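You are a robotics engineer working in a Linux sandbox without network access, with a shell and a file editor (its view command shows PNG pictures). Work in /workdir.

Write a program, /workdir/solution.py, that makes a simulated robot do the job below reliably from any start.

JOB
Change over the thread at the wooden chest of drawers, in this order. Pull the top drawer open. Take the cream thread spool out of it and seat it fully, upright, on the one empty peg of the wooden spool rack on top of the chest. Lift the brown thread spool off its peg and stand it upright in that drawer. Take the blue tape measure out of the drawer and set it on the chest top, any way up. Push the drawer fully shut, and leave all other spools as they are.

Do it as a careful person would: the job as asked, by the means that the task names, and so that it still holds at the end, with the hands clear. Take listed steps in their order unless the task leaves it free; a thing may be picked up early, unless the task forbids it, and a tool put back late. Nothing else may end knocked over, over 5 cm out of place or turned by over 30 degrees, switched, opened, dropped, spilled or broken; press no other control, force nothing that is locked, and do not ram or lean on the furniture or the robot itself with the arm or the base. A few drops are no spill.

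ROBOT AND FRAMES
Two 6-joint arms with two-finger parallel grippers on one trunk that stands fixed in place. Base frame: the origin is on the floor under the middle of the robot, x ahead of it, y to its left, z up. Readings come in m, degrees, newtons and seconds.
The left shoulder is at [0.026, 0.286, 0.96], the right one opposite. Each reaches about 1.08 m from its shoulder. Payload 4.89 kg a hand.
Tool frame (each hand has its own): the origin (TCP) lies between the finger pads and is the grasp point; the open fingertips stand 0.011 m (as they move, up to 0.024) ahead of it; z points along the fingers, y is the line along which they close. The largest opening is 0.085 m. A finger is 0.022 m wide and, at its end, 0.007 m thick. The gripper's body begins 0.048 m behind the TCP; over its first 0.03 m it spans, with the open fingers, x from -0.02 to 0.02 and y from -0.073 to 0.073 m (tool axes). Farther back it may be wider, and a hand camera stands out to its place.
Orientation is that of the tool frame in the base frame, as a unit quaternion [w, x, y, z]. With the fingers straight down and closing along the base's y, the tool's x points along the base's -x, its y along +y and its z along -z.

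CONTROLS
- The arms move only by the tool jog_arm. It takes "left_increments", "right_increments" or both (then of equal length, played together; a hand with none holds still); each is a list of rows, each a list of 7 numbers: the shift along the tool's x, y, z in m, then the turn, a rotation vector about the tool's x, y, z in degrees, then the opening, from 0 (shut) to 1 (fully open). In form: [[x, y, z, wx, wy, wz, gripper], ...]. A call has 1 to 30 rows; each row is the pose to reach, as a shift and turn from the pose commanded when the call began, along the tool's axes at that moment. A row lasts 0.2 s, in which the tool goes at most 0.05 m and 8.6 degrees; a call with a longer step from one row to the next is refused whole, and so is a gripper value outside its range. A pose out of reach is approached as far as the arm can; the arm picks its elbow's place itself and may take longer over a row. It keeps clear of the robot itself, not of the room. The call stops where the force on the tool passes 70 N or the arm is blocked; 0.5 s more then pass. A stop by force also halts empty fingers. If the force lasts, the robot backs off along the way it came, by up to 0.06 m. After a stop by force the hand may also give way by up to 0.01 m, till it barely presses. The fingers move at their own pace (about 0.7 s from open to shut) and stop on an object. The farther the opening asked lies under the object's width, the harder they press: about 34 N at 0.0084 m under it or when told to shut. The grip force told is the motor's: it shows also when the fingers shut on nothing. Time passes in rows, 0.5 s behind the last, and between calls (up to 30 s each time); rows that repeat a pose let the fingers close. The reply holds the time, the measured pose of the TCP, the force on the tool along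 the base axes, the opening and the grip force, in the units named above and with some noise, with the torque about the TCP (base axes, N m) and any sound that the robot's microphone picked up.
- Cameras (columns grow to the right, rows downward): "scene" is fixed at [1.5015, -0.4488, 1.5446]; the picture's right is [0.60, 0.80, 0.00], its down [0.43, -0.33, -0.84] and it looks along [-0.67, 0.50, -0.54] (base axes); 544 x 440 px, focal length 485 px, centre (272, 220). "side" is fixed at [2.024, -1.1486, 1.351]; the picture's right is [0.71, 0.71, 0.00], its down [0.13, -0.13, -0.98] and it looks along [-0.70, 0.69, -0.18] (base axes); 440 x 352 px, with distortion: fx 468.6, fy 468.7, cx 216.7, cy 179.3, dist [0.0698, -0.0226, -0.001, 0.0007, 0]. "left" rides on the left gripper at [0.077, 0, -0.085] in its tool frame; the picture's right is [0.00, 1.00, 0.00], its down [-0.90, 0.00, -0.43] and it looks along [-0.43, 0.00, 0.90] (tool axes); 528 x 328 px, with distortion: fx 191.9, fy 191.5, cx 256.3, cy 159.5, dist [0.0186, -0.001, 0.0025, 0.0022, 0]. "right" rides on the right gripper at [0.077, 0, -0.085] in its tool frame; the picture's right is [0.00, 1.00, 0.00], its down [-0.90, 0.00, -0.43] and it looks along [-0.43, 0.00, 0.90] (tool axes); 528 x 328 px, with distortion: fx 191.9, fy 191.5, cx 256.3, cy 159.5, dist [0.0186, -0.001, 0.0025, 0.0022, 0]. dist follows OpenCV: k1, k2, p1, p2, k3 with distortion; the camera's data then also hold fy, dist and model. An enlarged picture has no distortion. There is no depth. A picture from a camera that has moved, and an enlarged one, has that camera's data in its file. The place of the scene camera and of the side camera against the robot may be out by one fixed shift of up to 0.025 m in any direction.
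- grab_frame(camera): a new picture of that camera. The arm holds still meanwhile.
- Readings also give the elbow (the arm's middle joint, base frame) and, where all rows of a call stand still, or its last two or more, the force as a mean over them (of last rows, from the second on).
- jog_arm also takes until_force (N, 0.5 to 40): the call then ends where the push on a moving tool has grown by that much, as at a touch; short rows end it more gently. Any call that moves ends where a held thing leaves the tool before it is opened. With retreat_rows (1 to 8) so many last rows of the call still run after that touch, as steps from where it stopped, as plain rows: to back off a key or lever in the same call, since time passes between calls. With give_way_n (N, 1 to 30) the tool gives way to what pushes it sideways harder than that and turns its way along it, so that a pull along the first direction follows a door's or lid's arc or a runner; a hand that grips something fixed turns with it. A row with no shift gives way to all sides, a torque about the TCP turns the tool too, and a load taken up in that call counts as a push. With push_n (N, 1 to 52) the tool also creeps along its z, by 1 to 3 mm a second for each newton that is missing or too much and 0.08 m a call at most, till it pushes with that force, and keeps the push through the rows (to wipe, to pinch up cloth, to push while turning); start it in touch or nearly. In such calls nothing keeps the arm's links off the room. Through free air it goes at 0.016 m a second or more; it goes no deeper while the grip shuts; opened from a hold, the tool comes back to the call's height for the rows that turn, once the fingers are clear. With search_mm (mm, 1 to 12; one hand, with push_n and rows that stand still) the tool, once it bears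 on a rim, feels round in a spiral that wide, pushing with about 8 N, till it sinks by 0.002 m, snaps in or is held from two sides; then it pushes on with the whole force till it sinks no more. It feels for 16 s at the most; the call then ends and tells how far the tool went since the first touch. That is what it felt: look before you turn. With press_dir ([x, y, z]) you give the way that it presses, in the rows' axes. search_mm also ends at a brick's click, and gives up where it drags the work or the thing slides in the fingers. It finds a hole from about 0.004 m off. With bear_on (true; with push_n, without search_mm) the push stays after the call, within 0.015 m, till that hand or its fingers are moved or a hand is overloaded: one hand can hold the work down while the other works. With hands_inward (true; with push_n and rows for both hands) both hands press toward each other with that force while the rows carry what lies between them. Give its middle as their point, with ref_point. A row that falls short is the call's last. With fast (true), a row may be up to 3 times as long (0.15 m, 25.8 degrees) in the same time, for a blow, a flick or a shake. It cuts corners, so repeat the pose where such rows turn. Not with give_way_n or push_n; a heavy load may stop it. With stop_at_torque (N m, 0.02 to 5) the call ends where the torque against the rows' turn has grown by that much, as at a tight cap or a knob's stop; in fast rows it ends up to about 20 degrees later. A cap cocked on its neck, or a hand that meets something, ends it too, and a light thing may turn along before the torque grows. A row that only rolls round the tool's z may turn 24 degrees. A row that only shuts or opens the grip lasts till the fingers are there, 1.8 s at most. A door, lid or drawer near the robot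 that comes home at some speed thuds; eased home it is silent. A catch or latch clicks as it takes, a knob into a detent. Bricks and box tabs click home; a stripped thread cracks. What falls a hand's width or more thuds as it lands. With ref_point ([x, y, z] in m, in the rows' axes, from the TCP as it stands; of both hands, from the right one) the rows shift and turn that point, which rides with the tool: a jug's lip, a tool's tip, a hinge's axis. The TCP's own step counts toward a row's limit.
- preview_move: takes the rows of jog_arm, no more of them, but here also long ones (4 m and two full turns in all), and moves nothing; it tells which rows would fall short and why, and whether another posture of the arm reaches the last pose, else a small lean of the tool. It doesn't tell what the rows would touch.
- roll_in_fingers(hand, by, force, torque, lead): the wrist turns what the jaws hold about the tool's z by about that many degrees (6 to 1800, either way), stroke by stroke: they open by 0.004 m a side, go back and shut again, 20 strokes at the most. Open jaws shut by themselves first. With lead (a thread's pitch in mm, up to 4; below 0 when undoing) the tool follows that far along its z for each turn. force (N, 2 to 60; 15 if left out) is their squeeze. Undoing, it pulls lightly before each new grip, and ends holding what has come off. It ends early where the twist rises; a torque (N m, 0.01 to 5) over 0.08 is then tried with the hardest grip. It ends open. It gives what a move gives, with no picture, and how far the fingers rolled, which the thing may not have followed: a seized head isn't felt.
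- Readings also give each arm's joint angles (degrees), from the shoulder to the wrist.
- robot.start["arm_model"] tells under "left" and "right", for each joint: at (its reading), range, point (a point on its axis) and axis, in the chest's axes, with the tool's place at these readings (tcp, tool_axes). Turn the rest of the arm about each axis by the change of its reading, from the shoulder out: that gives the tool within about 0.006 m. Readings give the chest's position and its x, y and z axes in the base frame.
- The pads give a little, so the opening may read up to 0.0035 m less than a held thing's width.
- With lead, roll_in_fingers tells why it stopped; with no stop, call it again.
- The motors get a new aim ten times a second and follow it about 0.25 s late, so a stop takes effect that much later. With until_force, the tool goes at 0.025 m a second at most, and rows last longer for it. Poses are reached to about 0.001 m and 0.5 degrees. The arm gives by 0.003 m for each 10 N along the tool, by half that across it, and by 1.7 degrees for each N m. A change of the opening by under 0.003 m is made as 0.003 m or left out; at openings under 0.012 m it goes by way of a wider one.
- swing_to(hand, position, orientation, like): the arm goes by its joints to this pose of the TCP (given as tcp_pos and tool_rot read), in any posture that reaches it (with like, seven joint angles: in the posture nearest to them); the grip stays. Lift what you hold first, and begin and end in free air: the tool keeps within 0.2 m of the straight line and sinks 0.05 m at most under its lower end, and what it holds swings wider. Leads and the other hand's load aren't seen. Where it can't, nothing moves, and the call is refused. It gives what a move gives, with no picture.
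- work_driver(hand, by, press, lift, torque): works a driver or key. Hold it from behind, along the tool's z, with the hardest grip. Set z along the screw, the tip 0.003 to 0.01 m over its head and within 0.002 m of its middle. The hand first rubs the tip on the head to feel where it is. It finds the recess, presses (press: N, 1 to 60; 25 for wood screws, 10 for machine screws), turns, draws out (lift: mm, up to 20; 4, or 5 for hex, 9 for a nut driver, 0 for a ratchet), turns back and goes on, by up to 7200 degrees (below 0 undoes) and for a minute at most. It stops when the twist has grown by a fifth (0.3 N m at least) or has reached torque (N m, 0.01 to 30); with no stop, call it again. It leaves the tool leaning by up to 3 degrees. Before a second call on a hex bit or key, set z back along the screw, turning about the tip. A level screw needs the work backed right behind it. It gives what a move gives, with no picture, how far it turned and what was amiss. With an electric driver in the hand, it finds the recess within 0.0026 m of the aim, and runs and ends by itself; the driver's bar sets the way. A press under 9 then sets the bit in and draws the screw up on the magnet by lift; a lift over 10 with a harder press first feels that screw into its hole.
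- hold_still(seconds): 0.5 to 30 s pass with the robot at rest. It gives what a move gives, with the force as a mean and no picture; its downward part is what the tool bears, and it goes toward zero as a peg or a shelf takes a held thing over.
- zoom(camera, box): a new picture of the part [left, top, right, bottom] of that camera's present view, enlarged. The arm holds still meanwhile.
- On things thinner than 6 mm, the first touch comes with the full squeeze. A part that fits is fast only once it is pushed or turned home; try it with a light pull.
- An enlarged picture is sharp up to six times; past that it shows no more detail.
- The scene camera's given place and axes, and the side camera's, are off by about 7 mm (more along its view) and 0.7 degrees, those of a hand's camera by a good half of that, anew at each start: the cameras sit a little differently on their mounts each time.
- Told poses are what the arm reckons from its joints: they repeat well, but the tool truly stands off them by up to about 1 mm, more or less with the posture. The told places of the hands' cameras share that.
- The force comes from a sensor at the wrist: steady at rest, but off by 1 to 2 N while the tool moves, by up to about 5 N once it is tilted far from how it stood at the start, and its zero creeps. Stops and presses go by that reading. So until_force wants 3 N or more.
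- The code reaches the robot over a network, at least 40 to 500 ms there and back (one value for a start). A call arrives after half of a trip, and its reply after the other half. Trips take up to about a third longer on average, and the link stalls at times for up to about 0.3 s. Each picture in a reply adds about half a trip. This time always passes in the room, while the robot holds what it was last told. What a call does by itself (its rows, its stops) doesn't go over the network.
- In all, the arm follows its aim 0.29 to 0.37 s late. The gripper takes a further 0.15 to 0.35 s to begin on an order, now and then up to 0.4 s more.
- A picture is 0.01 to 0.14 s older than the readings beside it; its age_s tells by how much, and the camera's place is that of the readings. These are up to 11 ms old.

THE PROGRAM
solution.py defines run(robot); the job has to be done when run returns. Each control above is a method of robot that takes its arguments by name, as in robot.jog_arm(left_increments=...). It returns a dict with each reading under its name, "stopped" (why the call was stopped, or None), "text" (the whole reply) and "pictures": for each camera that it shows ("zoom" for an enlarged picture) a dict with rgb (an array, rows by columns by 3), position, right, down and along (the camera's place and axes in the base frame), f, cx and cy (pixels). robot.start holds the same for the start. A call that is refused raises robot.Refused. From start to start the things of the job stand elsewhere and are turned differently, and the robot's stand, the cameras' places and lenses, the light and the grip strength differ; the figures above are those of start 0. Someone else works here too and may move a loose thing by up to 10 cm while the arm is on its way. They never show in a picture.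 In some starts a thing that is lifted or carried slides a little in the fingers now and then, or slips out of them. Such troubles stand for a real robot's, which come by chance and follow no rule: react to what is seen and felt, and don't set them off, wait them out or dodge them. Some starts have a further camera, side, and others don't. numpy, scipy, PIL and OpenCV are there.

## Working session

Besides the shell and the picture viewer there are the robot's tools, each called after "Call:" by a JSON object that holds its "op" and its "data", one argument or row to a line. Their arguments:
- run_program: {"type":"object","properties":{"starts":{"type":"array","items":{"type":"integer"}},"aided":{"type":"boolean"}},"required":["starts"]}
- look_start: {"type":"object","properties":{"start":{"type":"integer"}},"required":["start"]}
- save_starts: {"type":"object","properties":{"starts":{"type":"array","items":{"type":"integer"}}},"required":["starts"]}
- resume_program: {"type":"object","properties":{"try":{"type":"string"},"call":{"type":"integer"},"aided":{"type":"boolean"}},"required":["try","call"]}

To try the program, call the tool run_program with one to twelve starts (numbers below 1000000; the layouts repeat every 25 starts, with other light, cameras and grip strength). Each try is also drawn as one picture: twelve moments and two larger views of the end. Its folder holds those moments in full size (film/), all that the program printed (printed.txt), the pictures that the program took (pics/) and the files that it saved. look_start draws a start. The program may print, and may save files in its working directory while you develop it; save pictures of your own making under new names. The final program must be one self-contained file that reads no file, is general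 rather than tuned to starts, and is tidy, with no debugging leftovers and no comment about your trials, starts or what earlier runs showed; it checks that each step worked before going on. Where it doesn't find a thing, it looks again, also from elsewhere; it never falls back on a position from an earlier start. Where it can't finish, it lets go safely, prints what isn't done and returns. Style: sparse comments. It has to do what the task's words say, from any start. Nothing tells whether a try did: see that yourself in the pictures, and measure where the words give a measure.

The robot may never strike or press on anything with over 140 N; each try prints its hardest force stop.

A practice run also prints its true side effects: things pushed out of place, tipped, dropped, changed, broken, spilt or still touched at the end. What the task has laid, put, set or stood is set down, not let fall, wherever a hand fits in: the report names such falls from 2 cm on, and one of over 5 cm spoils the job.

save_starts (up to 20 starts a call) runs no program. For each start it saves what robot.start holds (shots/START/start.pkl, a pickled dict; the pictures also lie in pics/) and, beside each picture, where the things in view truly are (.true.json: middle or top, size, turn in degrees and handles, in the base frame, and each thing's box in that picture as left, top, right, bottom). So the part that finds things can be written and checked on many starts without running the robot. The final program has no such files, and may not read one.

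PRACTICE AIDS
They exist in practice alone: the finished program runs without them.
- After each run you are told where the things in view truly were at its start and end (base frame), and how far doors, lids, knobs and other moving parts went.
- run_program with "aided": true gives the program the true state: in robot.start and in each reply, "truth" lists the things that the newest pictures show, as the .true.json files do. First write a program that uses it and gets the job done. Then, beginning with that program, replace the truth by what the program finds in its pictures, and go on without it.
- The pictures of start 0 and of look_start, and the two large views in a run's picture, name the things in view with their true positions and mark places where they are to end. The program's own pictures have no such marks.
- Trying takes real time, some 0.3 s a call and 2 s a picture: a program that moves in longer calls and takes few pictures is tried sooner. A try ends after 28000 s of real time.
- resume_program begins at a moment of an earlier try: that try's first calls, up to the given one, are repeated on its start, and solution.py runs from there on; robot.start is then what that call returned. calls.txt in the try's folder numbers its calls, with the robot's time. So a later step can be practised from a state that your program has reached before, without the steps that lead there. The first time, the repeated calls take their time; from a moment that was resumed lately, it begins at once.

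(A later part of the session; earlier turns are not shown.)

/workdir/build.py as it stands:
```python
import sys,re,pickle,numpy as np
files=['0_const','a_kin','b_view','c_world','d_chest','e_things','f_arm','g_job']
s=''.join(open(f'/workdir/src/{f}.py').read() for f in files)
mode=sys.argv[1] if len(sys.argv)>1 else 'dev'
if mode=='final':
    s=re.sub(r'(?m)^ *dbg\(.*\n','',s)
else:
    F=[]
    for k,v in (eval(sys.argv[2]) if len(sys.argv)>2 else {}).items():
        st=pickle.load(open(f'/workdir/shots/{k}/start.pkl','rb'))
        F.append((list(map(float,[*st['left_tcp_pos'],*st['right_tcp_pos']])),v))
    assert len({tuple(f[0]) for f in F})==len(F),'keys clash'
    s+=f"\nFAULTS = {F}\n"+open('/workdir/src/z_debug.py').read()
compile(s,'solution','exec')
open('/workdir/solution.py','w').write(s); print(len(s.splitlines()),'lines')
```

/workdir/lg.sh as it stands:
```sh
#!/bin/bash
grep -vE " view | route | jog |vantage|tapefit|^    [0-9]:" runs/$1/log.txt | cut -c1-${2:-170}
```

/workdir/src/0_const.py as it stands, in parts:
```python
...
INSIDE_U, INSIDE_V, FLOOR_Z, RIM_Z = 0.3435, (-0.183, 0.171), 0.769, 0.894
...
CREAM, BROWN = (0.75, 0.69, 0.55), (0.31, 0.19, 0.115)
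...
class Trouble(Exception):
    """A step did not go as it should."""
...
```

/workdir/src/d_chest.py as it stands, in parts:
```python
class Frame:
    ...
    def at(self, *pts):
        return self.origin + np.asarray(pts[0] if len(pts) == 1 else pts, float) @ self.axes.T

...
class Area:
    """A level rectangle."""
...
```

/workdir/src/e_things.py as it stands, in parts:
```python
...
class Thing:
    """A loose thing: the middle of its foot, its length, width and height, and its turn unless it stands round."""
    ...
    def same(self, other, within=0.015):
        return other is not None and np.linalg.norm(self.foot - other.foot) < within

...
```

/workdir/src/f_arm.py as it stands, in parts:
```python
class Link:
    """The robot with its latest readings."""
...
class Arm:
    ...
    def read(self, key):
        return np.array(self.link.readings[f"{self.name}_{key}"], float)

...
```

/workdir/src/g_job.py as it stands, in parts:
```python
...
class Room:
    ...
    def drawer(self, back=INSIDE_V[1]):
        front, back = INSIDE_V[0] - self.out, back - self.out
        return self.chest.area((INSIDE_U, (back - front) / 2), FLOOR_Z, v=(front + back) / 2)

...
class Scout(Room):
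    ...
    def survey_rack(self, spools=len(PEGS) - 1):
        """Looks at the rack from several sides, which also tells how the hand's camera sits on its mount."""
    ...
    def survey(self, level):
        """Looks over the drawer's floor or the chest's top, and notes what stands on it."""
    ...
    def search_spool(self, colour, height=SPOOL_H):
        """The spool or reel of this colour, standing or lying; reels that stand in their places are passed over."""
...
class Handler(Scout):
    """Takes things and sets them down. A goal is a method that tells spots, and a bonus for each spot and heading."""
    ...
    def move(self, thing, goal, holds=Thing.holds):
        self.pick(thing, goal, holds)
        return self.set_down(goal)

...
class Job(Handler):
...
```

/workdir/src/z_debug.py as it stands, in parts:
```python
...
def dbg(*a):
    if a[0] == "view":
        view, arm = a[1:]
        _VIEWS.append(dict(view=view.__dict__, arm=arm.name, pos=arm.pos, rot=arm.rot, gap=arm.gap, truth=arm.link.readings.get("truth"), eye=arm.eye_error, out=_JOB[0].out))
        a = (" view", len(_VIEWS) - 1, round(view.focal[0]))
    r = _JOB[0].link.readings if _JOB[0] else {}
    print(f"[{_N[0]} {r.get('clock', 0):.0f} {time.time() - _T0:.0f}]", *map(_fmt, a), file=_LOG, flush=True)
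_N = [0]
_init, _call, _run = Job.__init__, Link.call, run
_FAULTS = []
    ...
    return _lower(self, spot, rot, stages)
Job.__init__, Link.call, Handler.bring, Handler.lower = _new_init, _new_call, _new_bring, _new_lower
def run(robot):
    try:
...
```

Call:
{"op": "run_program", "data": {
  "starts": [161]
}}

```text
start 161: the program ran to its end; ended at 537 s after 252 calls; force stops 0; side effects: none; picture: runs/033_start161/film.png
truly, at the start (base frame, m): top notions chest drawer middle [1.0, 0.228, 0.81], slid to 0.0 (shut 0.0, open 0.343); free peg top [0.727, 0.106, 0.962], turned 0.0 degrees; thread spool middle [0.773, 0.314, 0.989], turned 0.0 degrees; notions chest top top [1.0, 0.295, 0.95], turned 0.0 degrees
truly, at the end (base frame, m): top notions chest drawer middle [1.0, 0.228, 0.81], slid to 0.0 (shut 0.0, open 0.343); thread spool middle [0.727, 0.106, 0.989], turned -138.0 degrees; free peg top [0.727, 0.106, 0.962], turned 0.0 degrees; thread spool middle [0.761, 0.322, 0.796], turned -169.0 degrees; tape measure middle [0.66, 0.34, 0.983], turned -150.0 degrees; notions chest top top [1.0, 0.295, 0.95], turned 0.0 degrees
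truly, parts that move: top notions chest drawer slides from 0 (shut) to 343 (open) mm: 0 at the start, 0 to 343 on the way, 0 at the end; second notions chest drawer slides from 0 (shut) to 343 (open) mm: 0 at the start, 0 to 0 on the way, 0 at the end
stow brown: the left arm was stopped: stopped in row 23 (left hand): the held thing left the tool; the commanded pose is now the measured one
stow brown: the right arm was stopped: stopped in row 7 (right hand): the held thing left the tool; the commanded pose is now the measured one
Done.
```

```bash
cd /workdir; ./lg.sh 033_start161 200 | sed -n '38,200p' | grep -v "^    T"
```

```text
[84 214 354] gripped 0.0288 [ 0.1 -0.2  0.8] [-0.0001 -0.0002 -0.    ]
[85 216 358] bring [-0.298  -0.4555  0.769 ] -6.2967 [-0.1504 -0.0868 -0.9848]
[86 222 367] TROUBLE the left arm was stopped: stopped in row 23 (left hand): the held thing left the tool; the commanded pose is now the measured one 
[94 236 386] rack F(0.7505,0.2109,-0.06) [1.2152 1.2572 1.2283] 
[97 239 392] hidden 0.0383 1.0000
[100 243 399] hidden 0.0239 0.4402
[103 246 405] hidden 0.0191 0.0287
[106 250 412] hidden 0.0096 0.0191
[106 250 425] survey 
[160 330 565] ends T([ 0.7148 -0.1531  0.769 ],h0.0540,c[0.31 0.19 0.12]) T([ 0.7151 -0.1541  0.769 ],h0.0540,c[0.31 0.19 0.12]) 0.0000
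[165 335 576] ends T([ 0.7148 -0.1531  0.769 ],h0.0540,c[0.31 0.19 0.12]) T([ 0.7146 -0.1538  0.769 ],h0.0540,c[0.31 0.19 0.12]) 4.5473
[165 335 581] plan -2.1424 right 20 [-0.0048  0.      0.0182] [-0.2811 -0.1948 -0.9397] False
[168 346 596] again T([ 0.7148 -0.1531  0.769 ],h0.0540,c[0.31 0.19 0.12]) T([ 0.7147 -0.1547  0.769 ],h0.0540,c[0.31 0.19 0.12])
[172 353 609] gripped 0.0283 [ 0.3  0.1 -0.3] [-0.0002 -0.0004 -0.0009]
[173 356 614] bring [-0.24   -0.3155  0.769 ] 2.1229 [-0.2962  0.171  -0.9397]
[176 362 626] TROUBLE the right arm was stopped: stopped in row 7 (right hand): the held thing left the tool; the commanded pose is now the measured one 
[186 376 650] rack F(0.7514,0.2115,-0.37) [1.1862 1.2399 1.2209] 
[189 379 657] hidden 0.0383 1.0000
[192 383 665] hidden 0.0263 0.4211
[195 387 671] hidden 0.0191 0.0550
[199 397 686] hidden 0.0191 0.0550
[199 397 694] survey 
[204 410 714] ends T([ 0.755  -0.0191  0.769 ],h0.0540,c[0.31 0.19 0.12]) T([ 0.7547 -0.02    0.769 ],h0.0540,c[0.31 0.19 0.12]) 0.0000
[209 415 724] ends T([ 0.755  -0.0191  0.769 ],h0.0540,c[0.31 0.19 0.12]) T([ 0.7547 -0.0196  0.769 ],h0.0540,c[0.31 0.19 0.12]) 3.1816
[209 415 729] plan -1.7034 right 15 [-0.0036  0.      0.0185] [-0.1821  0.1839 -0.9659] False
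[212 426 740] again T([ 0.755  -0.0191  0.769 ],h0.0540,c[0.31 0.19 0.12]) T([ 0.7542 -0.0195  0.769 ],h0.0540,c[0.31 0.19 0.12])
[216 433 750] gripped 0.0292 [-0.5  0.8  0.6] [-0.0003  0.0003  0.0002]
[217 436 754] bring [-0.24   -0.3155  0.769 ] 2.3217 [-0.2241  0.1294 -0.9659]
[221 444 769] lowered [-0.0005 -0.0004  0.    ] [0.4 0.5 0.8]
[224 448 775] placed T([ 0.7614 -0.0204  0.769 ],h0.0540,c[0.31 0.19 0.12]) T([ 0.761  -0.0211  0.769 ],h0.0540,c[0.31 0.19 0.12])
[224 448 777] plan -1.0134 right 30 [-0.0028  0.      0.0048] [ 0.1235 -0.4845 -0.866 ] False
[227 458 790] again T([ 0.8911 -0.183   0.769 ],h0.0670,yaw104.6) T([ 0.8911 -0.1848  0.769 ],h0.0670,yaw102.8)
[231 466 803] gripped 0.0320 [2.9 0.  0.4] [-0.0001 -0.0004 -0.0002]
[232 469 808] bring [-0.34   0.045  0.95 ] 5.2006 [ 0.433  0.25  -0.866]
[236 483 831] lowered [-0.0001  0.0003  0.0008] [-0.5 -0.2 -0.8]
[239 486 838] placed T([0.6596 0.3396 0.95  ],h0.0670,yaw30.3) T([0.6594 0.3404 0.95  ],h0.0670,yaw31.4)
[239 486 838] knob [   -inf    -inf -2.4367    -inf] right -1 [-0.      0.9397 -0.342 ]
[243 501 857] knob offset -0.0020
[249 528 912] slid -0.0045
```

```bash
cd /workdir; python3 - <<'EOF'
p='src/z_debug.py'; s=open(p).read()
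s=s.replace('''Job.__init__, Link.call,''','''def _flipper(step, name):
    @functools.wraps(step)
    def wrapped(self):
        if _FAULTS and _FAULTS[0][:2] == ("flip", name):
            where = _FAULTS.pop(0)[2]
            self.survey_rack(); self.survey(self.drawer())
            spool = self.search_spool(CREAM) if name == "cream" else self.move(self.racked[self.brown_peg], self.free_floor)
            if name == "cream": self.reels = [it for it in self.loose[FLOOR_Z] if it.yaw is None and not it.same(spool)]
            laid = self.move(spool, self.room_to_raise, Thing.laying_holds)
            goal = self.bare_top if where == "top" else self.free_floor if where == "floor" else functools.partial(self.free_floor, area=Area(self.chest.at(*where, FLOOR_Z), 0.02))
            stood = self.move(laid, self.anywhere, Thing.raising_holds)
            if where != "floor": stood = self.move(stood, goal)
            self.fallen = True
            dbg("INJECTED flip", stood); raise Trouble("injected flip")
        return step(self)
    return wrapped
Job.seat_cream, Job.stow_brown = _flipper(Job.seat_cream, "cream"), _flipper(Job.stow_brown, "brown")
Job.__init__, Link.call,''')
open(p,'w').write(s)
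EOF
python3 build.py dev "{0:[('flip','cream','floor')],1:[('flip','brown','floor')],2:[('flip','cream','top')],5:[('flip','brown',(-0.2,-0.46))],3:[('flip','brown',(-0.1,-0.28))],8:[('flip','brown','top')]}"
```

```text
Traceback (most recent call last):
  File "/workdir/build.py", line 14, in <module>
    compile(s,'solution','exec')
    ~~~~~~~^^^^^^^^^^^^^^^^^^^^^
  File "solution", line 1874
    _init, _call, _run = def _flipper(step, name):
                         ^^^
SyntaxError: invalid syntax
```

Call:
{"op": "run_program", "data": {
  "starts": [0,1,2,5,3,8]
}}

```text
start 0: the program ran to its end; ended at 328 s after 121 calls; force stops 0; side effects: none; picture: runs/034_start0/film.png
truly, at the start (base frame, m): top notions chest drawer middle [0.95, 0.228, 0.81], slid to 0.0 (shut 0.0, open 0.343); free peg top [0.677, 0.106, 0.962], turned 0.0 degrees; thread spool middle [0.723, 0.314, 0.989], turned 0.0 degrees; notions chest top top [0.95, 0.295, 0.95], turned 0.0 degrees; thread spool middle [0.677, 0.21, 0.989], turned 0.0 degrees; thread spool middle [0.677, 0.158, 0.989], turned 0.0 degrees; thread spool middle [0.677, 0.262, 0.989], turned 0.0 degrees; thread spool middle [0.677, 0.314, 0.989], turned 0.0 degrees; thread spool middle [0.723, 0.21, 0.989], turned 0.0 degrees; thread spool middle [0.723, 0.158, 0.989], turned 0.0 degrees; thread spool middle [0.723, 0.262, 0.989], turned 0.0 degrees; thread spool middle [0.723, 0.106, 0.989], turned 0.0 degrees; spool rack middle [0.7, 0.21, 0.975], turned 0.0 degrees
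truly, at the end (base frame, m): top notions chest drawer middle [0.95, 0.228, 0.81], slid to 0.0 (shut 0.0, open 0.343); thread spool middle [0.677, 0.107, 0.989], turned -60.0 degrees; free peg top [0.677, 0.106, 0.962], turned 0.0 degrees; thread spool middle [0.65, 0.245, 0.796], turned -46.0 degrees; tape measure middle [0.61, 0.129, 0.983], turned 165.0 degrees; notions chest top top [0.95, 0.295, 0.95], turned 0.0 degrees; thread spool middle [0.677, 0.21, 0.989], turned 0.0 degrees; thread spool middle [0.677, 0.158, 0.989], turned 0.0 degrees; thread spool middle [0.677, 0.262, 0.989], turned 0.0 degrees; thread spool middle [0.677, 0.314, 0.989], turned 0.0 degrees; thread spool middle [0.723, 0.21, 0.989], turned 0.0 degrees; thread spool middle [0.723, 0.158, 0.989], turned 0.0 degrees; thread spool middle [0.723, 0.262, 0.989], turned 0.0 degrees; thread spool middle [0.723, 0.106, 0.989], turned 0.0 degrees; spool rack middle [0.7, 0.21, 0.975], turned 0.0 degrees
truly, parts that move: top notions chest drawer slides from 0 (shut) to 343 (open) mm: 0 at the start, 0 to 343 on the way, 0 at the end; second notions chest drawer slides from 0 (shut) to 343 (open) mm: 0 at the start, 0 to 0 on the way, 0 at the end
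Done.

start 1: the program ran to its end; ended at 375 s after 167 calls; force stops 0; side effects: none; picture: runs/034_start1/film.png
truly, at the start (base frame, m): top notions chest drawer middle [0.797, 0.051, 0.81], slid to 0.0 (shut 0.0, open 0.343); free peg top [0.904, 0.33, 0.962], turned -135.0 degrees; thread spool middle [1.019, 0.151, 0.989], turned -135.0 degrees; notions chest top top [0.845, 0.004, 0.95], turned -135.0 degrees; measuring jug middle [0.704, -0.138, 1.022], turned -135.0 degrees; fabric offcut middle [0.847, 0.012, 0.951], its own corners [[1.019, -0.011, 0.95], [0.847, 0.175, 0.952], [0.692, 0.04, 0.951], [0.864, -0.145, 0.955]], 100% lying open
truly, at the end (base frame, m): top notions chest drawer middle [0.797, 0.051, 0.81], slid to 0.0 (shut 0.0, open 0.343); thread spool middle [0.904, 0.33, 0.989], turned 85.0 degrees; free peg top [0.904, 0.33, 0.962], turned -135.0 degrees; thread spool middle [0.82, -0.062, 0.796], turned 85.0 degrees; tape measure middle [0.834, 0.227, 0.983], turned 136.0 degrees; notions chest top top [0.845, 0.004, 0.95], turned -135.0 degrees; measuring jug middle [0.704, -0.138, 1.022], turned -135.0 degrees; fabric offcut middle [0.847, 0.012, 0.951], its own corners [[1.019, -0.011, 0.95], [0.847, 0.175, 0.952], [0.692, 0.04, 0.951], [0.864, -0.145, 0.955]], 100% lying open
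truly, parts that move: top notions chest drawer slides from 0 (shut) to 343 (open) mm: 0 at the start, 0 to 343 on the way, 0 at the end; second notions chest drawer slides from 0 (shut) to 343 (open) mm: 0 at the start, 0 to 0 on the way, 0 at the end
seat cream: the left arm was stopped: stopped in row 9 (left hand): the held thing left the tool; the commanded pose is now the measured one
Done.

start 2: the program ran to its end; ended at 296 s after 97 calls; force stops 0; side effects: none; picture: runs/034_start2/film.png
truly, at the start (base frame, m): top notions chest drawer middle [0.797, 0.051, 0.81], slid to 0.0 (shut 0.0, open 0.343); free peg top [0.904, 0.33, 0.962], turned -135.0 degrees; thread spool middle [1.019, 0.151, 0.989], turned -135.0 degrees; notions chest top top [0.845, 0.004, 0.95], turned -135.0 degrees; measuring jug middle [0.704, -0.138, 1.022], turned -135.0 degrees
truly, at the end (base frame, m): top notions chest drawer middle [0.797, 0.051, 0.81], slid to 0.0 (shut 0.0, open 0.343); thread spool middle [0.904, 0.33, 0.989], turned 6.0 degrees; free peg top [0.904, 0.33, 0.962], turned -135.0 degrees; thread spool middle [0.736, -0.141, 0.796], turned 105.0 degrees; tape measure middle [0.834, 0.226, 0.983], turned 30.0 degrees; notions chest top top [0.845, 0.004, 0.95], turned -135.0 degrees; measuring jug middle [0.704, -0.138, 1.022], turned -135.0 degrees
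truly, parts that move: top notions chest drawer slides from 0 (shut) to 343 (open) mm: 0 at the start, 0 to 343 on the way, 0 at the end; second notions chest drawer slides from 0 (shut) to 343 (open) mm: 0 at the start, 0 to 0 on the way, 0 at the end
Done.

start 5: the program ran to its end; ended at 314 s after 118 calls; force stops 0; side effects: none; picture: runs/034_start5/film.png
truly, at the start (base frame, m): top notions chest drawer middle [1.0, 0.228, 0.81], slid to 0.0 (shut 0.0, open 0.343); free peg top [0.727, 0.106, 0.962], turned 0.0 degrees; thread spool middle [0.773, 0.314, 0.989], turned 0.0 degrees; notions chest top top [1.0, 0.295, 0.95], turned 0.0 degrees; thread spool middle [0.727, 0.262, 0.989], turned 0.0 degrees; thread spool middle [0.727, 0.314, 0.989], turned 0.0 degrees; thread spool middle [0.727, 0.21, 0.989], turned 0.0 degrees; thread spool middle [0.727, 0.158, 0.989], turned 0.0 degrees; thread spool middle [0.773, 0.262, 0.989], turned 0.0 degrees; thread spool middle [0.773, 0.21, 0.989], turned 0.0 degrees; spool rack middle [0.75, 0.21, 0.975], turned 0.0 degrees; thread spool middle [0.773, 0.158, 0.989], turned 0.0 degrees; thread spool middle [0.773, 0.106, 0.989], turned 0.0 degrees
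truly, at the end (base frame, m): top notions chest drawer middle [1.0, 0.228, 0.81], slid to 0.0 (shut 0.0, open 0.343); thread spool middle [0.727, 0.106, 0.989], turned -103.0 degrees; free peg top [0.727, 0.106, 0.962], turned 0.0 degrees; thread spool middle [0.76, 0.367, 0.796], turned 157.0 degrees; tape measure middle [0.66, 0.131, 0.983], turned -165.0 degrees; notions chest top top [1.0, 0.295, 0.95], turned 0.0 degrees; thread spool middle [0.727, 0.262, 0.989], turned 0.0 degrees; thread spool middle [0.727, 0.314, 0.989], turned 0.0 degrees; thread spool middle [0.727, 0.21, 0.989], turned 0.0 degrees; thread spool middle [0.727, 0.158, 0.989], turned 0.0 degrees; thread spool middle [0.773, 0.262, 0.989], turned 0.0 degrees; thread spool middle [0.773, 0.21, 0.989], turned 0.0 degrees; spool rack middle [0.75, 0.21, 0.975], turned 0.0 degrees; thread spool middle [0.773, 0.158, 0.989], turned 0.0 degrees; thread spool middle [0.773, 0.106, 0.989], turned 0.0 degrees
truly, parts that move: top notions chest drawer slides from 0 (shut) to 343 (open) mm: 0 at the start, 0 to 343 on the way, 0 at the end; second notions chest drawer slides from 0 (shut) to 343 (open) mm: 0 at the start, 0 to 0 on the way, 0 at the end
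Done.

start 3: the program ran to its end; ended at 287 s after 96 calls; force stops 0; side effects: none; picture: runs/034_start3/film.png
truly, at the start (base frame, m): top notions chest drawer middle [0.797, 0.051, 0.81], slid to 0.0 (shut 0.0, open 0.343); free peg top [0.904, 0.33, 0.962], turned -135.0 degrees; thread spool middle [1.019, 0.151, 0.989], turned -135.0 degrees; notions chest top top [0.845, 0.004, 0.95], turned -135.0 degrees; measuring jug middle [0.704, -0.138, 1.022], turned -135.0 degrees
truly, at the end (base frame, m): top notions chest drawer middle [0.797, 0.051, 0.81], slid to -0.0 (shut 0.0, open 0.343); thread spool middle [0.904, 0.33, 0.989], turned -179.0 degrees; free peg top [0.904, 0.33, 0.962], turned -135.0 degrees; thread spool middle [0.821, -0.061, 0.796], turned 87.0 degrees; tape measure middle [0.834, 0.225, 0.983], turned -165.0 degrees; notions chest top top [0.845, 0.004, 0.95], turned -135.0 degrees; measuring jug middle [0.704, -0.138, 1.022], turned -135.0 degrees
truly, parts that move: top notions chest drawer slides from 0 (shut) to 343 (open) mm: 0 at the start, 0 to 343 on the way, -0 at the end; second notions chest drawer slides from 0 (shut) to 343 (open) mm: 0 at the start, 0 to 0 on the way, 0 at the end
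Done.

start 8: the program ran to its end; ended at 486 s after 218 calls; force stops 0; side effects: none; picture: runs/034_start8/film.png
truly, at the start (base frame, m): top notions chest drawer middle [1.0, 0.228, 0.81], slid to 0.0 (shut 0.0, open 0.343); free peg top [0.727, 0.106, 0.962], turned 0.0 degrees; thread spool middle [0.773, 0.314, 0.989], turned 0.0 degrees; notions chest top top [1.0, 0.295, 0.95], turned 0.0 degrees; thread spool middle [0.727, 0.21, 0.989], turned 0.0 degrees; thread spool middle [0.727, 0.262, 0.989], turned 0.0 degrees; thread spool middle [0.727, 0.158, 0.989], turned 0.0 degrees; thread spool middle [0.727, 0.314, 0.989], turned 0.0 degrees; thread spool middle [0.773, 0.21, 0.989], turned 0.0 degrees; thread spool middle [0.773, 0.262, 0.989], turned 0.0 degrees; spool rack middle [0.75, 0.21, 0.975], turned 0.0 degrees; thread spool middle [0.773, 0.158, 0.989], turned 0.0 degrees; thread spool middle [0.773, 0.106, 0.989], turned 0.0 degrees
truly, at the end (base frame, m): top notions chest drawer middle [1.0, 0.228, 0.81], slid to 0.0 (shut 0.0, open 0.343); thread spool middle [0.728, 0.106, 0.989], turned -49.0 degrees; free peg top [0.727, 0.106, 0.962], turned 0.0 degrees; thread spool middle [0.758, 0.324, 0.796], turned -22.0 degrees; tape measure middle [0.662, 0.132, 0.983], turned -136.0 degrees; notions chest top top [1.0, 0.295, 0.95], turned 0.0 degrees; thread spool middle [0.727, 0.21, 0.989], turned 0.0 degrees; thread spool middle [0.727, 0.262, 0.989], turned 0.0 degrees; thread spool middle [0.727, 0.158, 0.989], turned 0.0 degrees; thread spool middle [0.727, 0.314, 0.989], turned 0.0 degrees; thread spool middle [0.773, 0.21, 0.989], turned 0.0 degrees; thread spool middle [0.773, 0.262, 0.989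], turned 0.0 degrees; spool rack middle [0.75, 0.21, 0.975], turned 0.0 degrees; thread spool middle [0.773, 0.158, 0.989], turned 0.0 degrees; thread spool middle [0.773, 0.106, 0.989], turned 0.0 degrees
truly, parts that move: top notions chest drawer slides from 0 (shut) to 343 (open) mm: 0 at the start, 0 to 343 on the way, 0 at the end; second notions chest drawer slides from 0 (shut) to 343 (open) mm: 0 at the start, 0 to 0 on the way, 0 at the end
stow brown: the left arm was stopped: stopped in row 16 (left hand): the held thing left the tool; the commanded pose is now the measured one
Done.
```

```bash
cd /workdir; cp old/src_v7/z_debug.py src/z_debug.py; python3 - <<'EOF'
p='src/z_debug.py'; s=open(p).read()
a='''\nJob.__init__, Link.call, Handler.bring'''
assert s.count(a)==1
s=s.replace(a,'''
def _flipper(step, name):
    @functools.wraps(step)
    def wrapped(self):
        if _FAULTS and _FAULTS[0][:2] == ("flip", name):
            where = _FAULTS.pop(0)[2]
            self.survey_rack(); self.survey(self.drawer())
            spool = self.search_spool(CREAM) if name == "cream" else self.move(self.racked[self.brown_peg], self.free_floor)
            if name == "cream": self.reels = [it for it in self.loose[FLOOR_Z] if it.yaw is None and not it.same(spool)]
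            laid = self.move(spool, self.room_to_raise, Thing.laying_holds)
            goal = self.bare_top if where == "top" else self.free_floor if where == "floor" else functools.partial(self.free_floor, area=Area(self.chest.at(*where, FLOOR_Z), 0.02))
            stood = self.move(laid, self.anywhere, Thing.raising_holds)
            if where != "floor": stood = self.move(stood, goal)
            self.fallen = True
            dbg("INJECTED flip", stood); raise Trouble("injected flip")
        return step(self)
    return wrapped
Job.seat_cream, Job.stow_brown = _flipper(Job.seat_cream, "cream"), _flipper(Job.stow_brown, "brown")'''+a)
open(p,'w').write(s)
EOF
python3 build.py dev "{0:[('flip','cream','floor')],4:[('flip','brown','floor')],2:[('flip','cream','top')],5:[('flip','brown',(-0.2,-0.46))],3:[('flip','brown',(-0.1,-0.28))],11:[('flip','brown','top')]}"
```

```text
1926 lines
```

Call:
{"op": "run_program", "data": {
  "starts": [0,4,2,5,3,11]
}}

```text
start 0: the program ran to its end; ended at 452 s after 202 calls; force stops 0; side effects: none; picture: runs/035_start0/film.png
truly, at the start (base frame, m): top notions chest drawer middle [0.95, 0.228, 0.81], slid to 0.0 (shut 0.0, open 0.343); free peg top [0.677, 0.106, 0.962], turned 0.0 degrees; thread spool middle [0.723, 0.314, 0.989], turned 0.0 degrees; notions chest top top [0.95, 0.295, 0.95], turned 0.0 degrees; thread spool middle [0.677, 0.21, 0.989], turned 0.0 degrees; thread spool middle [0.677, 0.158, 0.989], turned 0.0 degrees; thread spool middle [0.677, 0.262, 0.989], turned 0.0 degrees; thread spool middle [0.677, 0.314, 0.989], turned 0.0 degrees; thread spool middle [0.723, 0.21, 0.989], turned 0.0 degrees; thread spool middle [0.723, 0.158, 0.989], turned 0.0 degrees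; thread spool middle [0.723, 0.262, 0.989], turned 0.0 degrees; thread spool middle [0.723, 0.106, 0.989], turned 0.0 degrees; spool rack middle [0.7, 0.21, 0.975], turned 0.0 degrees
truly, at the end (base frame, m): top notions chest drawer middle [0.95, 0.228, 0.81], slid to -0.0 (shut 0.0, open 0.343); thread spool middle [0.677, 0.106, 0.989], turned 19.0 degrees; free peg top [0.677, 0.106, 0.962], turned 0.0 degrees; thread spool middle [0.652, 0.242, 0.796], turned -63.0 degrees; tape measure middle [0.608, 0.13, 0.983], turned 165.0 degrees; notions chest top top [0.95, 0.295, 0.95], turned 0.0 degrees; thread spool middle [0.677, 0.21, 0.989], turned 0.0 degrees; thread spool middle [0.677, 0.158, 0.989], turned 0.0 degrees; thread spool middle [0.677, 0.262, 0.989], turned 0.0 degrees; thread spool middle [0.677, 0.314, 0.989], turned 0.0 degrees; thread spool middle [0.723, 0.21, 0.989], turned 0.0 degrees; thread spool middle [0.723, 0.158, 0.989], turned 0.0 degrees; thread spool middle [0.723, 0.262, 0.989], turned 0.0 degrees; thread spool middle [0.723, 0.106, 0.989], turned 0.0 degrees; spool rack middle [0.7, 0.21, 0.975], turned 0.0 degrees
truly, parts that move: top notions chest drawer slides from 0 (shut) to 343 (open) mm: 0 at the start, 0 to 343 on the way, -0 at the end; second notions chest drawer slides from 0 (shut) to 343 (open) mm: 0 at the start, 0 to 0 on the way, 0 at the end
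seat cream: the left arm was stopped: stopped in row 10 (left hand): the held thing left the tool; the commanded pose is now the measured one
Done.

start 4: the program ran to its end; ended at 518 s after 211 calls; force stops 0; side effects: none; picture: runs/035_start4/film.png
truly, at the start (base frame, m): top notions chest drawer middle [0.797, 0.051, 0.81], slid to -0.0 (shut 0.0, open 0.343); free peg top [0.904, 0.33, 0.962], turned -135.0 degrees; thread spool middle [1.019, 0.151, 0.989], turned -135.0 degrees; notions chest top top [0.845, 0.004, 0.95], turned -135.0 degrees; measuring jug middle [0.704, -0.138, 1.022], turned -135.0 degrees; fabric offcut middle [0.847, 0.012, 0.951], its own corners [[1.019, -0.011, 0.95], [0.847, 0.175, 0.952], [0.692, 0.04, 0.951], [0.864, -0.145, 0.955]], 100% lying open
truly, at the end (base frame, m): top notions chest drawer middle [0.797, 0.051, 0.81], slid to 0.0 (shut 0.0, open 0.343); thread spool middle [0.905, 0.33, 0.989], turned -153.0 degrees; free peg top [0.904, 0.33, 0.962], turned -135.0 degrees; thread spool middle [0.82, -0.058, 0.796], turned 111.0 degrees; tape measure middle [0.833, 0.227, 0.983], turned -120.0 degrees; notions chest top top [0.845, 0.004, 0.95], turned -135.0 degrees; measuring jug middle [0.704, -0.138, 1.022], turned -135.0 degrees; fabric offcut middle [0.847, 0.012, 0.951], its own corners [[1.019, -0.011, 0.95], [0.847, 0.175, 0.952], [0.692, 0.04, 0.951], [0.864, -0.145, 0.955]], 100% lying open
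truly, parts that move: top notions chest drawer slides from 0 (shut) to 343 (open) mm: -0 at the start, -0 to 343 on the way, 0 at the end; second notions chest drawer slides from 0 (shut) to 343 (open) mm: 0 at the start, 0 to 0 on the way, 0 at the end
stow brown: injected flip
Done.

start 2: the program ran to its end; ended at 494 s after 175 calls; force stops 0; side effects: spool cream tipped; picture: runs/035_start2/film.png
truly, at the start (base frame, m): top notions chest drawer middle [0.797, 0.051, 0.81], slid to 0.0 (shut 0.0, open 0.343); free peg top [0.904, 0.33, 0.962], turned -135.0 degrees; thread spool middle [1.019, 0.151, 0.989], turned -135.0 degrees; notions chest top top [0.845, 0.004, 0.95], turned -135.0 degrees; measuring jug middle [0.704, -0.138, 1.022], turned -135.0 degrees
truly, at the end (base frame, m): top notions chest drawer middle [0.555, 0.294, 0.81], slid to 0.343 (shut 0.0, open 0.343); thread spool middle [0.791, 0.199, 0.963], turned -15.0 degrees; free peg top [0.904, 0.33, 0.962], turned -135.0 degrees; thread spool middle [1.019, 0.151, 0.989], turned -135.0 degrees; top notions chest drawer inside top [0.598, 0.25, 0.769], turned -135.0 degrees; tape measure middle [0.748, 0.491, 0.803], turned 99.0 degrees; notions chest top top [0.845, 0.004, 0.95], turned -135.0 degrees; measuring jug middle [0.704, -0.138, 1.022], turned -135.0 degrees; silk reel middle [0.421, 0.144, 0.791], turned 135.0 degrees
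truly, parts that move: top notions chest drawer slides from 0 (shut) to 343 (open) mm: 0 at the start, 0 to 343 on the way, 343 at the end; second notions chest drawer slides from 0 (shut) to 343 (open) mm: 0 at the start, 0 to 0 on the way, 0 at the end
seat cream: it is no longer where it was
seat cream: the spool was not found
seat cream: the spool was not found
seat cream: the spool was not found
seat cream: the spool was not found
seat cream: the spool was not found
Not done: seat the cream spool; stand the brown spool in the drawer; set the tape measure on the top; put right what a fall may have upset in the drawer; shut the drawer

start 5: the program ran to its end; ended at 376 s after 152 calls; force stops 0; side effects: none; picture: runs/035_start5/film.png
truly, at the start (base frame, m): top notions chest drawer middle [1.0, 0.228, 0.81], slid to 0.0 (shut 0.0, open 0.343); free peg top [0.727, 0.106, 0.962], turned 0.0 degrees; thread spool middle [0.773, 0.314, 0.989], turned 0.0 degrees; notions chest top top [1.0, 0.295, 0.95], turned 0.0 degrees; thread spool middle [0.727, 0.262, 0.989], turned 0.0 degrees; thread spool middle [0.727, 0.314, 0.989], turned 0.0 degrees; thread spool middle [0.727, 0.21, 0.989], turned 0.0 degrees; thread spool middle [0.727, 0.158, 0.989], turned 0.0 degrees; thread spool middle [0.773, 0.262, 0.989], turned 0.0 degrees; thread spool middle [0.773, 0.21, 0.989], turned 0.0 degrees; spool rack middle [0.75, 0.21, 0.975], turned 0.0 degrees; thread spool middle [0.773, 0.158, 0.989], turned 0.0 degrees; thread spool middle [0.773, 0.106, 0.989], turned 0.0 degrees
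truly, at the end (base frame, m): top notions chest drawer middle [1.0, 0.228, 0.81], slid to -0.0 (shut 0.0, open 0.343); thread spool middle [0.728, 0.107, 0.989], turned -116.0 degrees; free peg top [0.727, 0.106, 0.962], turned 0.0 degrees; thread spool middle [0.819, 0.324, 0.796], turned 160.0 degrees; tape measure middle [0.66, 0.132, 0.983], turned -135.0 degrees; notions chest top top [1.0, 0.295, 0.95], turned 0.0 degrees; thread spool middle [0.727, 0.262, 0.989], turned 0.0 degrees; thread spool middle [0.727, 0.314, 0.989], turned 0.0 degrees; thread spool middle [0.727, 0.21, 0.989], turned 0.0 degrees; thread spool middle [0.727, 0.158, 0.989], turned 0.0 degrees; thread spool middle [0.773, 0.262, 0.989], turned 0.0 degrees; thread spool middle [0.773, 0.21, 0.989], turned 0.0 degrees; spool rack middle [0.75, 0.21, 0.975], turned 0.0 degrees; thread spool middle [0.773, 0.158, 0.989], turned 0.0 degrees; thread spool middle [0.773, 0.106, 0.989], turned 0.0 degrees
truly, parts that move: top notions chest drawer slides from 0 (shut) to 343 (open) mm: 0 at the start, 0 to 343 on the way, -0 at the end; second notions chest drawer slides from 0 (shut) to 343 (open) mm: 0 at the start, 0 to 0 on the way, 0 at the end
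stow brown: it is out of the hands' reach
Done.

start 3: the program ran to its end; ended at 677 s after 265 calls; force stops 0; side effects: none; picture: runs/035_start3/film.png
truly, at the start (base frame, m): top notions chest drawer middle [0.797, 0.051, 0.81], slid to 0.0 (shut 0.0, open 0.343); free peg top [0.904, 0.33, 0.962], turned -135.0 degrees; thread spool middle [1.019, 0.151, 0.989], turned -135.0 degrees; notions chest top top [0.845, 0.004, 0.95], turned -135.0 degrees; measuring jug middle [0.704, -0.138, 1.022], turned -135.0 degrees
truly, at the end (base frame, m): top notions chest drawer middle [0.797, 0.051, 0.81], slid to 0.0 (shut 0.0, open 0.343); thread spool middle [0.904, 0.33, 0.989], turned -178.0 degrees; free peg top [0.904, 0.33, 0.962], turned -135.0 degrees; thread spool middle [0.778, -0.103, 0.796], turned 157.0 degrees; tape measure middle [0.628, 0.02, 0.983], turned 90.0 degrees; notions chest top top [0.845, 0.004, 0.95], turned -135.0 degrees; measuring jug middle [0.704, -0.138, 1.022], turned -135.0 degrees
truly, parts that move: top notions chest drawer slides from 0 (shut) to 343 (open) mm: 0 at the start, 0 to 343 on the way, 0 at the end; second notions chest drawer slides from 0 (shut) to 343 (open) mm: 0 at the start, 0 to 0 on the way, 0 at the end
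stow brown: injected flip
lay out tape: the left arm was stopped: stopped in row 8 (left hand): the held thing left the tool; the commanded pose is now the measured one
Done.

start 11: the program ran to its end; ended at 451 s after 148 calls; force stops 0; side effects: none; picture: runs/035_start11/film.png
truly, at the start (base frame, m): top notions chest drawer middle [1.0, 0.228, 0.81], slid to 0.0 (shut 0.0, open 0.343); free peg top [0.727, 0.106, 0.962], turned 0.0 degrees; thread spool middle [0.773, 0.314, 0.989], turned 0.0 degrees; notions chest top top [1.0, 0.295, 0.95], turned 0.0 degrees; thread spool middle [0.727, 0.158, 0.989], turned 0.0 degrees; thread spool middle [0.727, 0.21, 0.989], turned 0.0 degrees; thread spool middle [0.727, 0.262, 0.989], turned 0.0 degrees; thread spool middle [0.727, 0.314, 0.989], turned 0.0 degrees; thread spool middle [0.773, 0.158, 0.989], turned 0.0 degrees; thread spool middle [0.773, 0.21, 0.989], turned 0.0 degrees; thread spool middle [0.773, 0.106, 0.989], turned 0.0 degrees; spool rack middle [0.75, 0.21, 0.975], turned 0.0 degrees; thread spool middle [0.773, 0.262, 0.989], turned 0.0 degrees
truly, at the end (base frame, m): top notions chest drawer middle [1.0, 0.228, 0.81], slid to -0.0 (shut 0.0, open 0.343); thread spool middle [0.726, 0.106, 0.989], turned -58.0 degrees; free peg top [0.727, 0.106, 0.962], turned 0.0 degrees; thread spool middle [0.701, 0.222, 0.796], turned -15.0 degrees; tape measure middle [0.659, 0.13, 0.983], turned -120.0 degrees; notions chest top top [1.0, 0.295, 0.95], turned 0.0 degrees; thread spool middle [0.727, 0.158, 0.989], turned 0.0 degrees; thread spool middle [0.727, 0.21, 0.989], turned 0.0 degrees; thread spool middle [0.727, 0.262, 0.989], turned 0.0 degrees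; thread spool middle [0.727, 0.314, 0.989], turned 0.0 degrees; thread spool middle [0.773, 0.158, 0.989], turned 0.0 degrees; thread spool middle [0.773, 0.21, 0.989], turned 0.0 degrees; thread spool middle [0.773, 0.106, 0.989], turned 0.0 degrees; spool rack middle [0.75, 0.21, 0.975], turned 0.0 degrees; thread spool middle [0.773, 0.262, 0.989], turned 0.0 degrees
truly, parts that move: top notions chest drawer slides from 0 (shut) to 343 (open) mm: 0 at the start, 0 to 343 on the way, -0 at the end; second notions chest drawer slides from 0 (shut) to 343 (open) mm: 0 at the start, 0 to 0 on the way, 0 at the end
stow brown: it is out of the hands' reach
Done.
```

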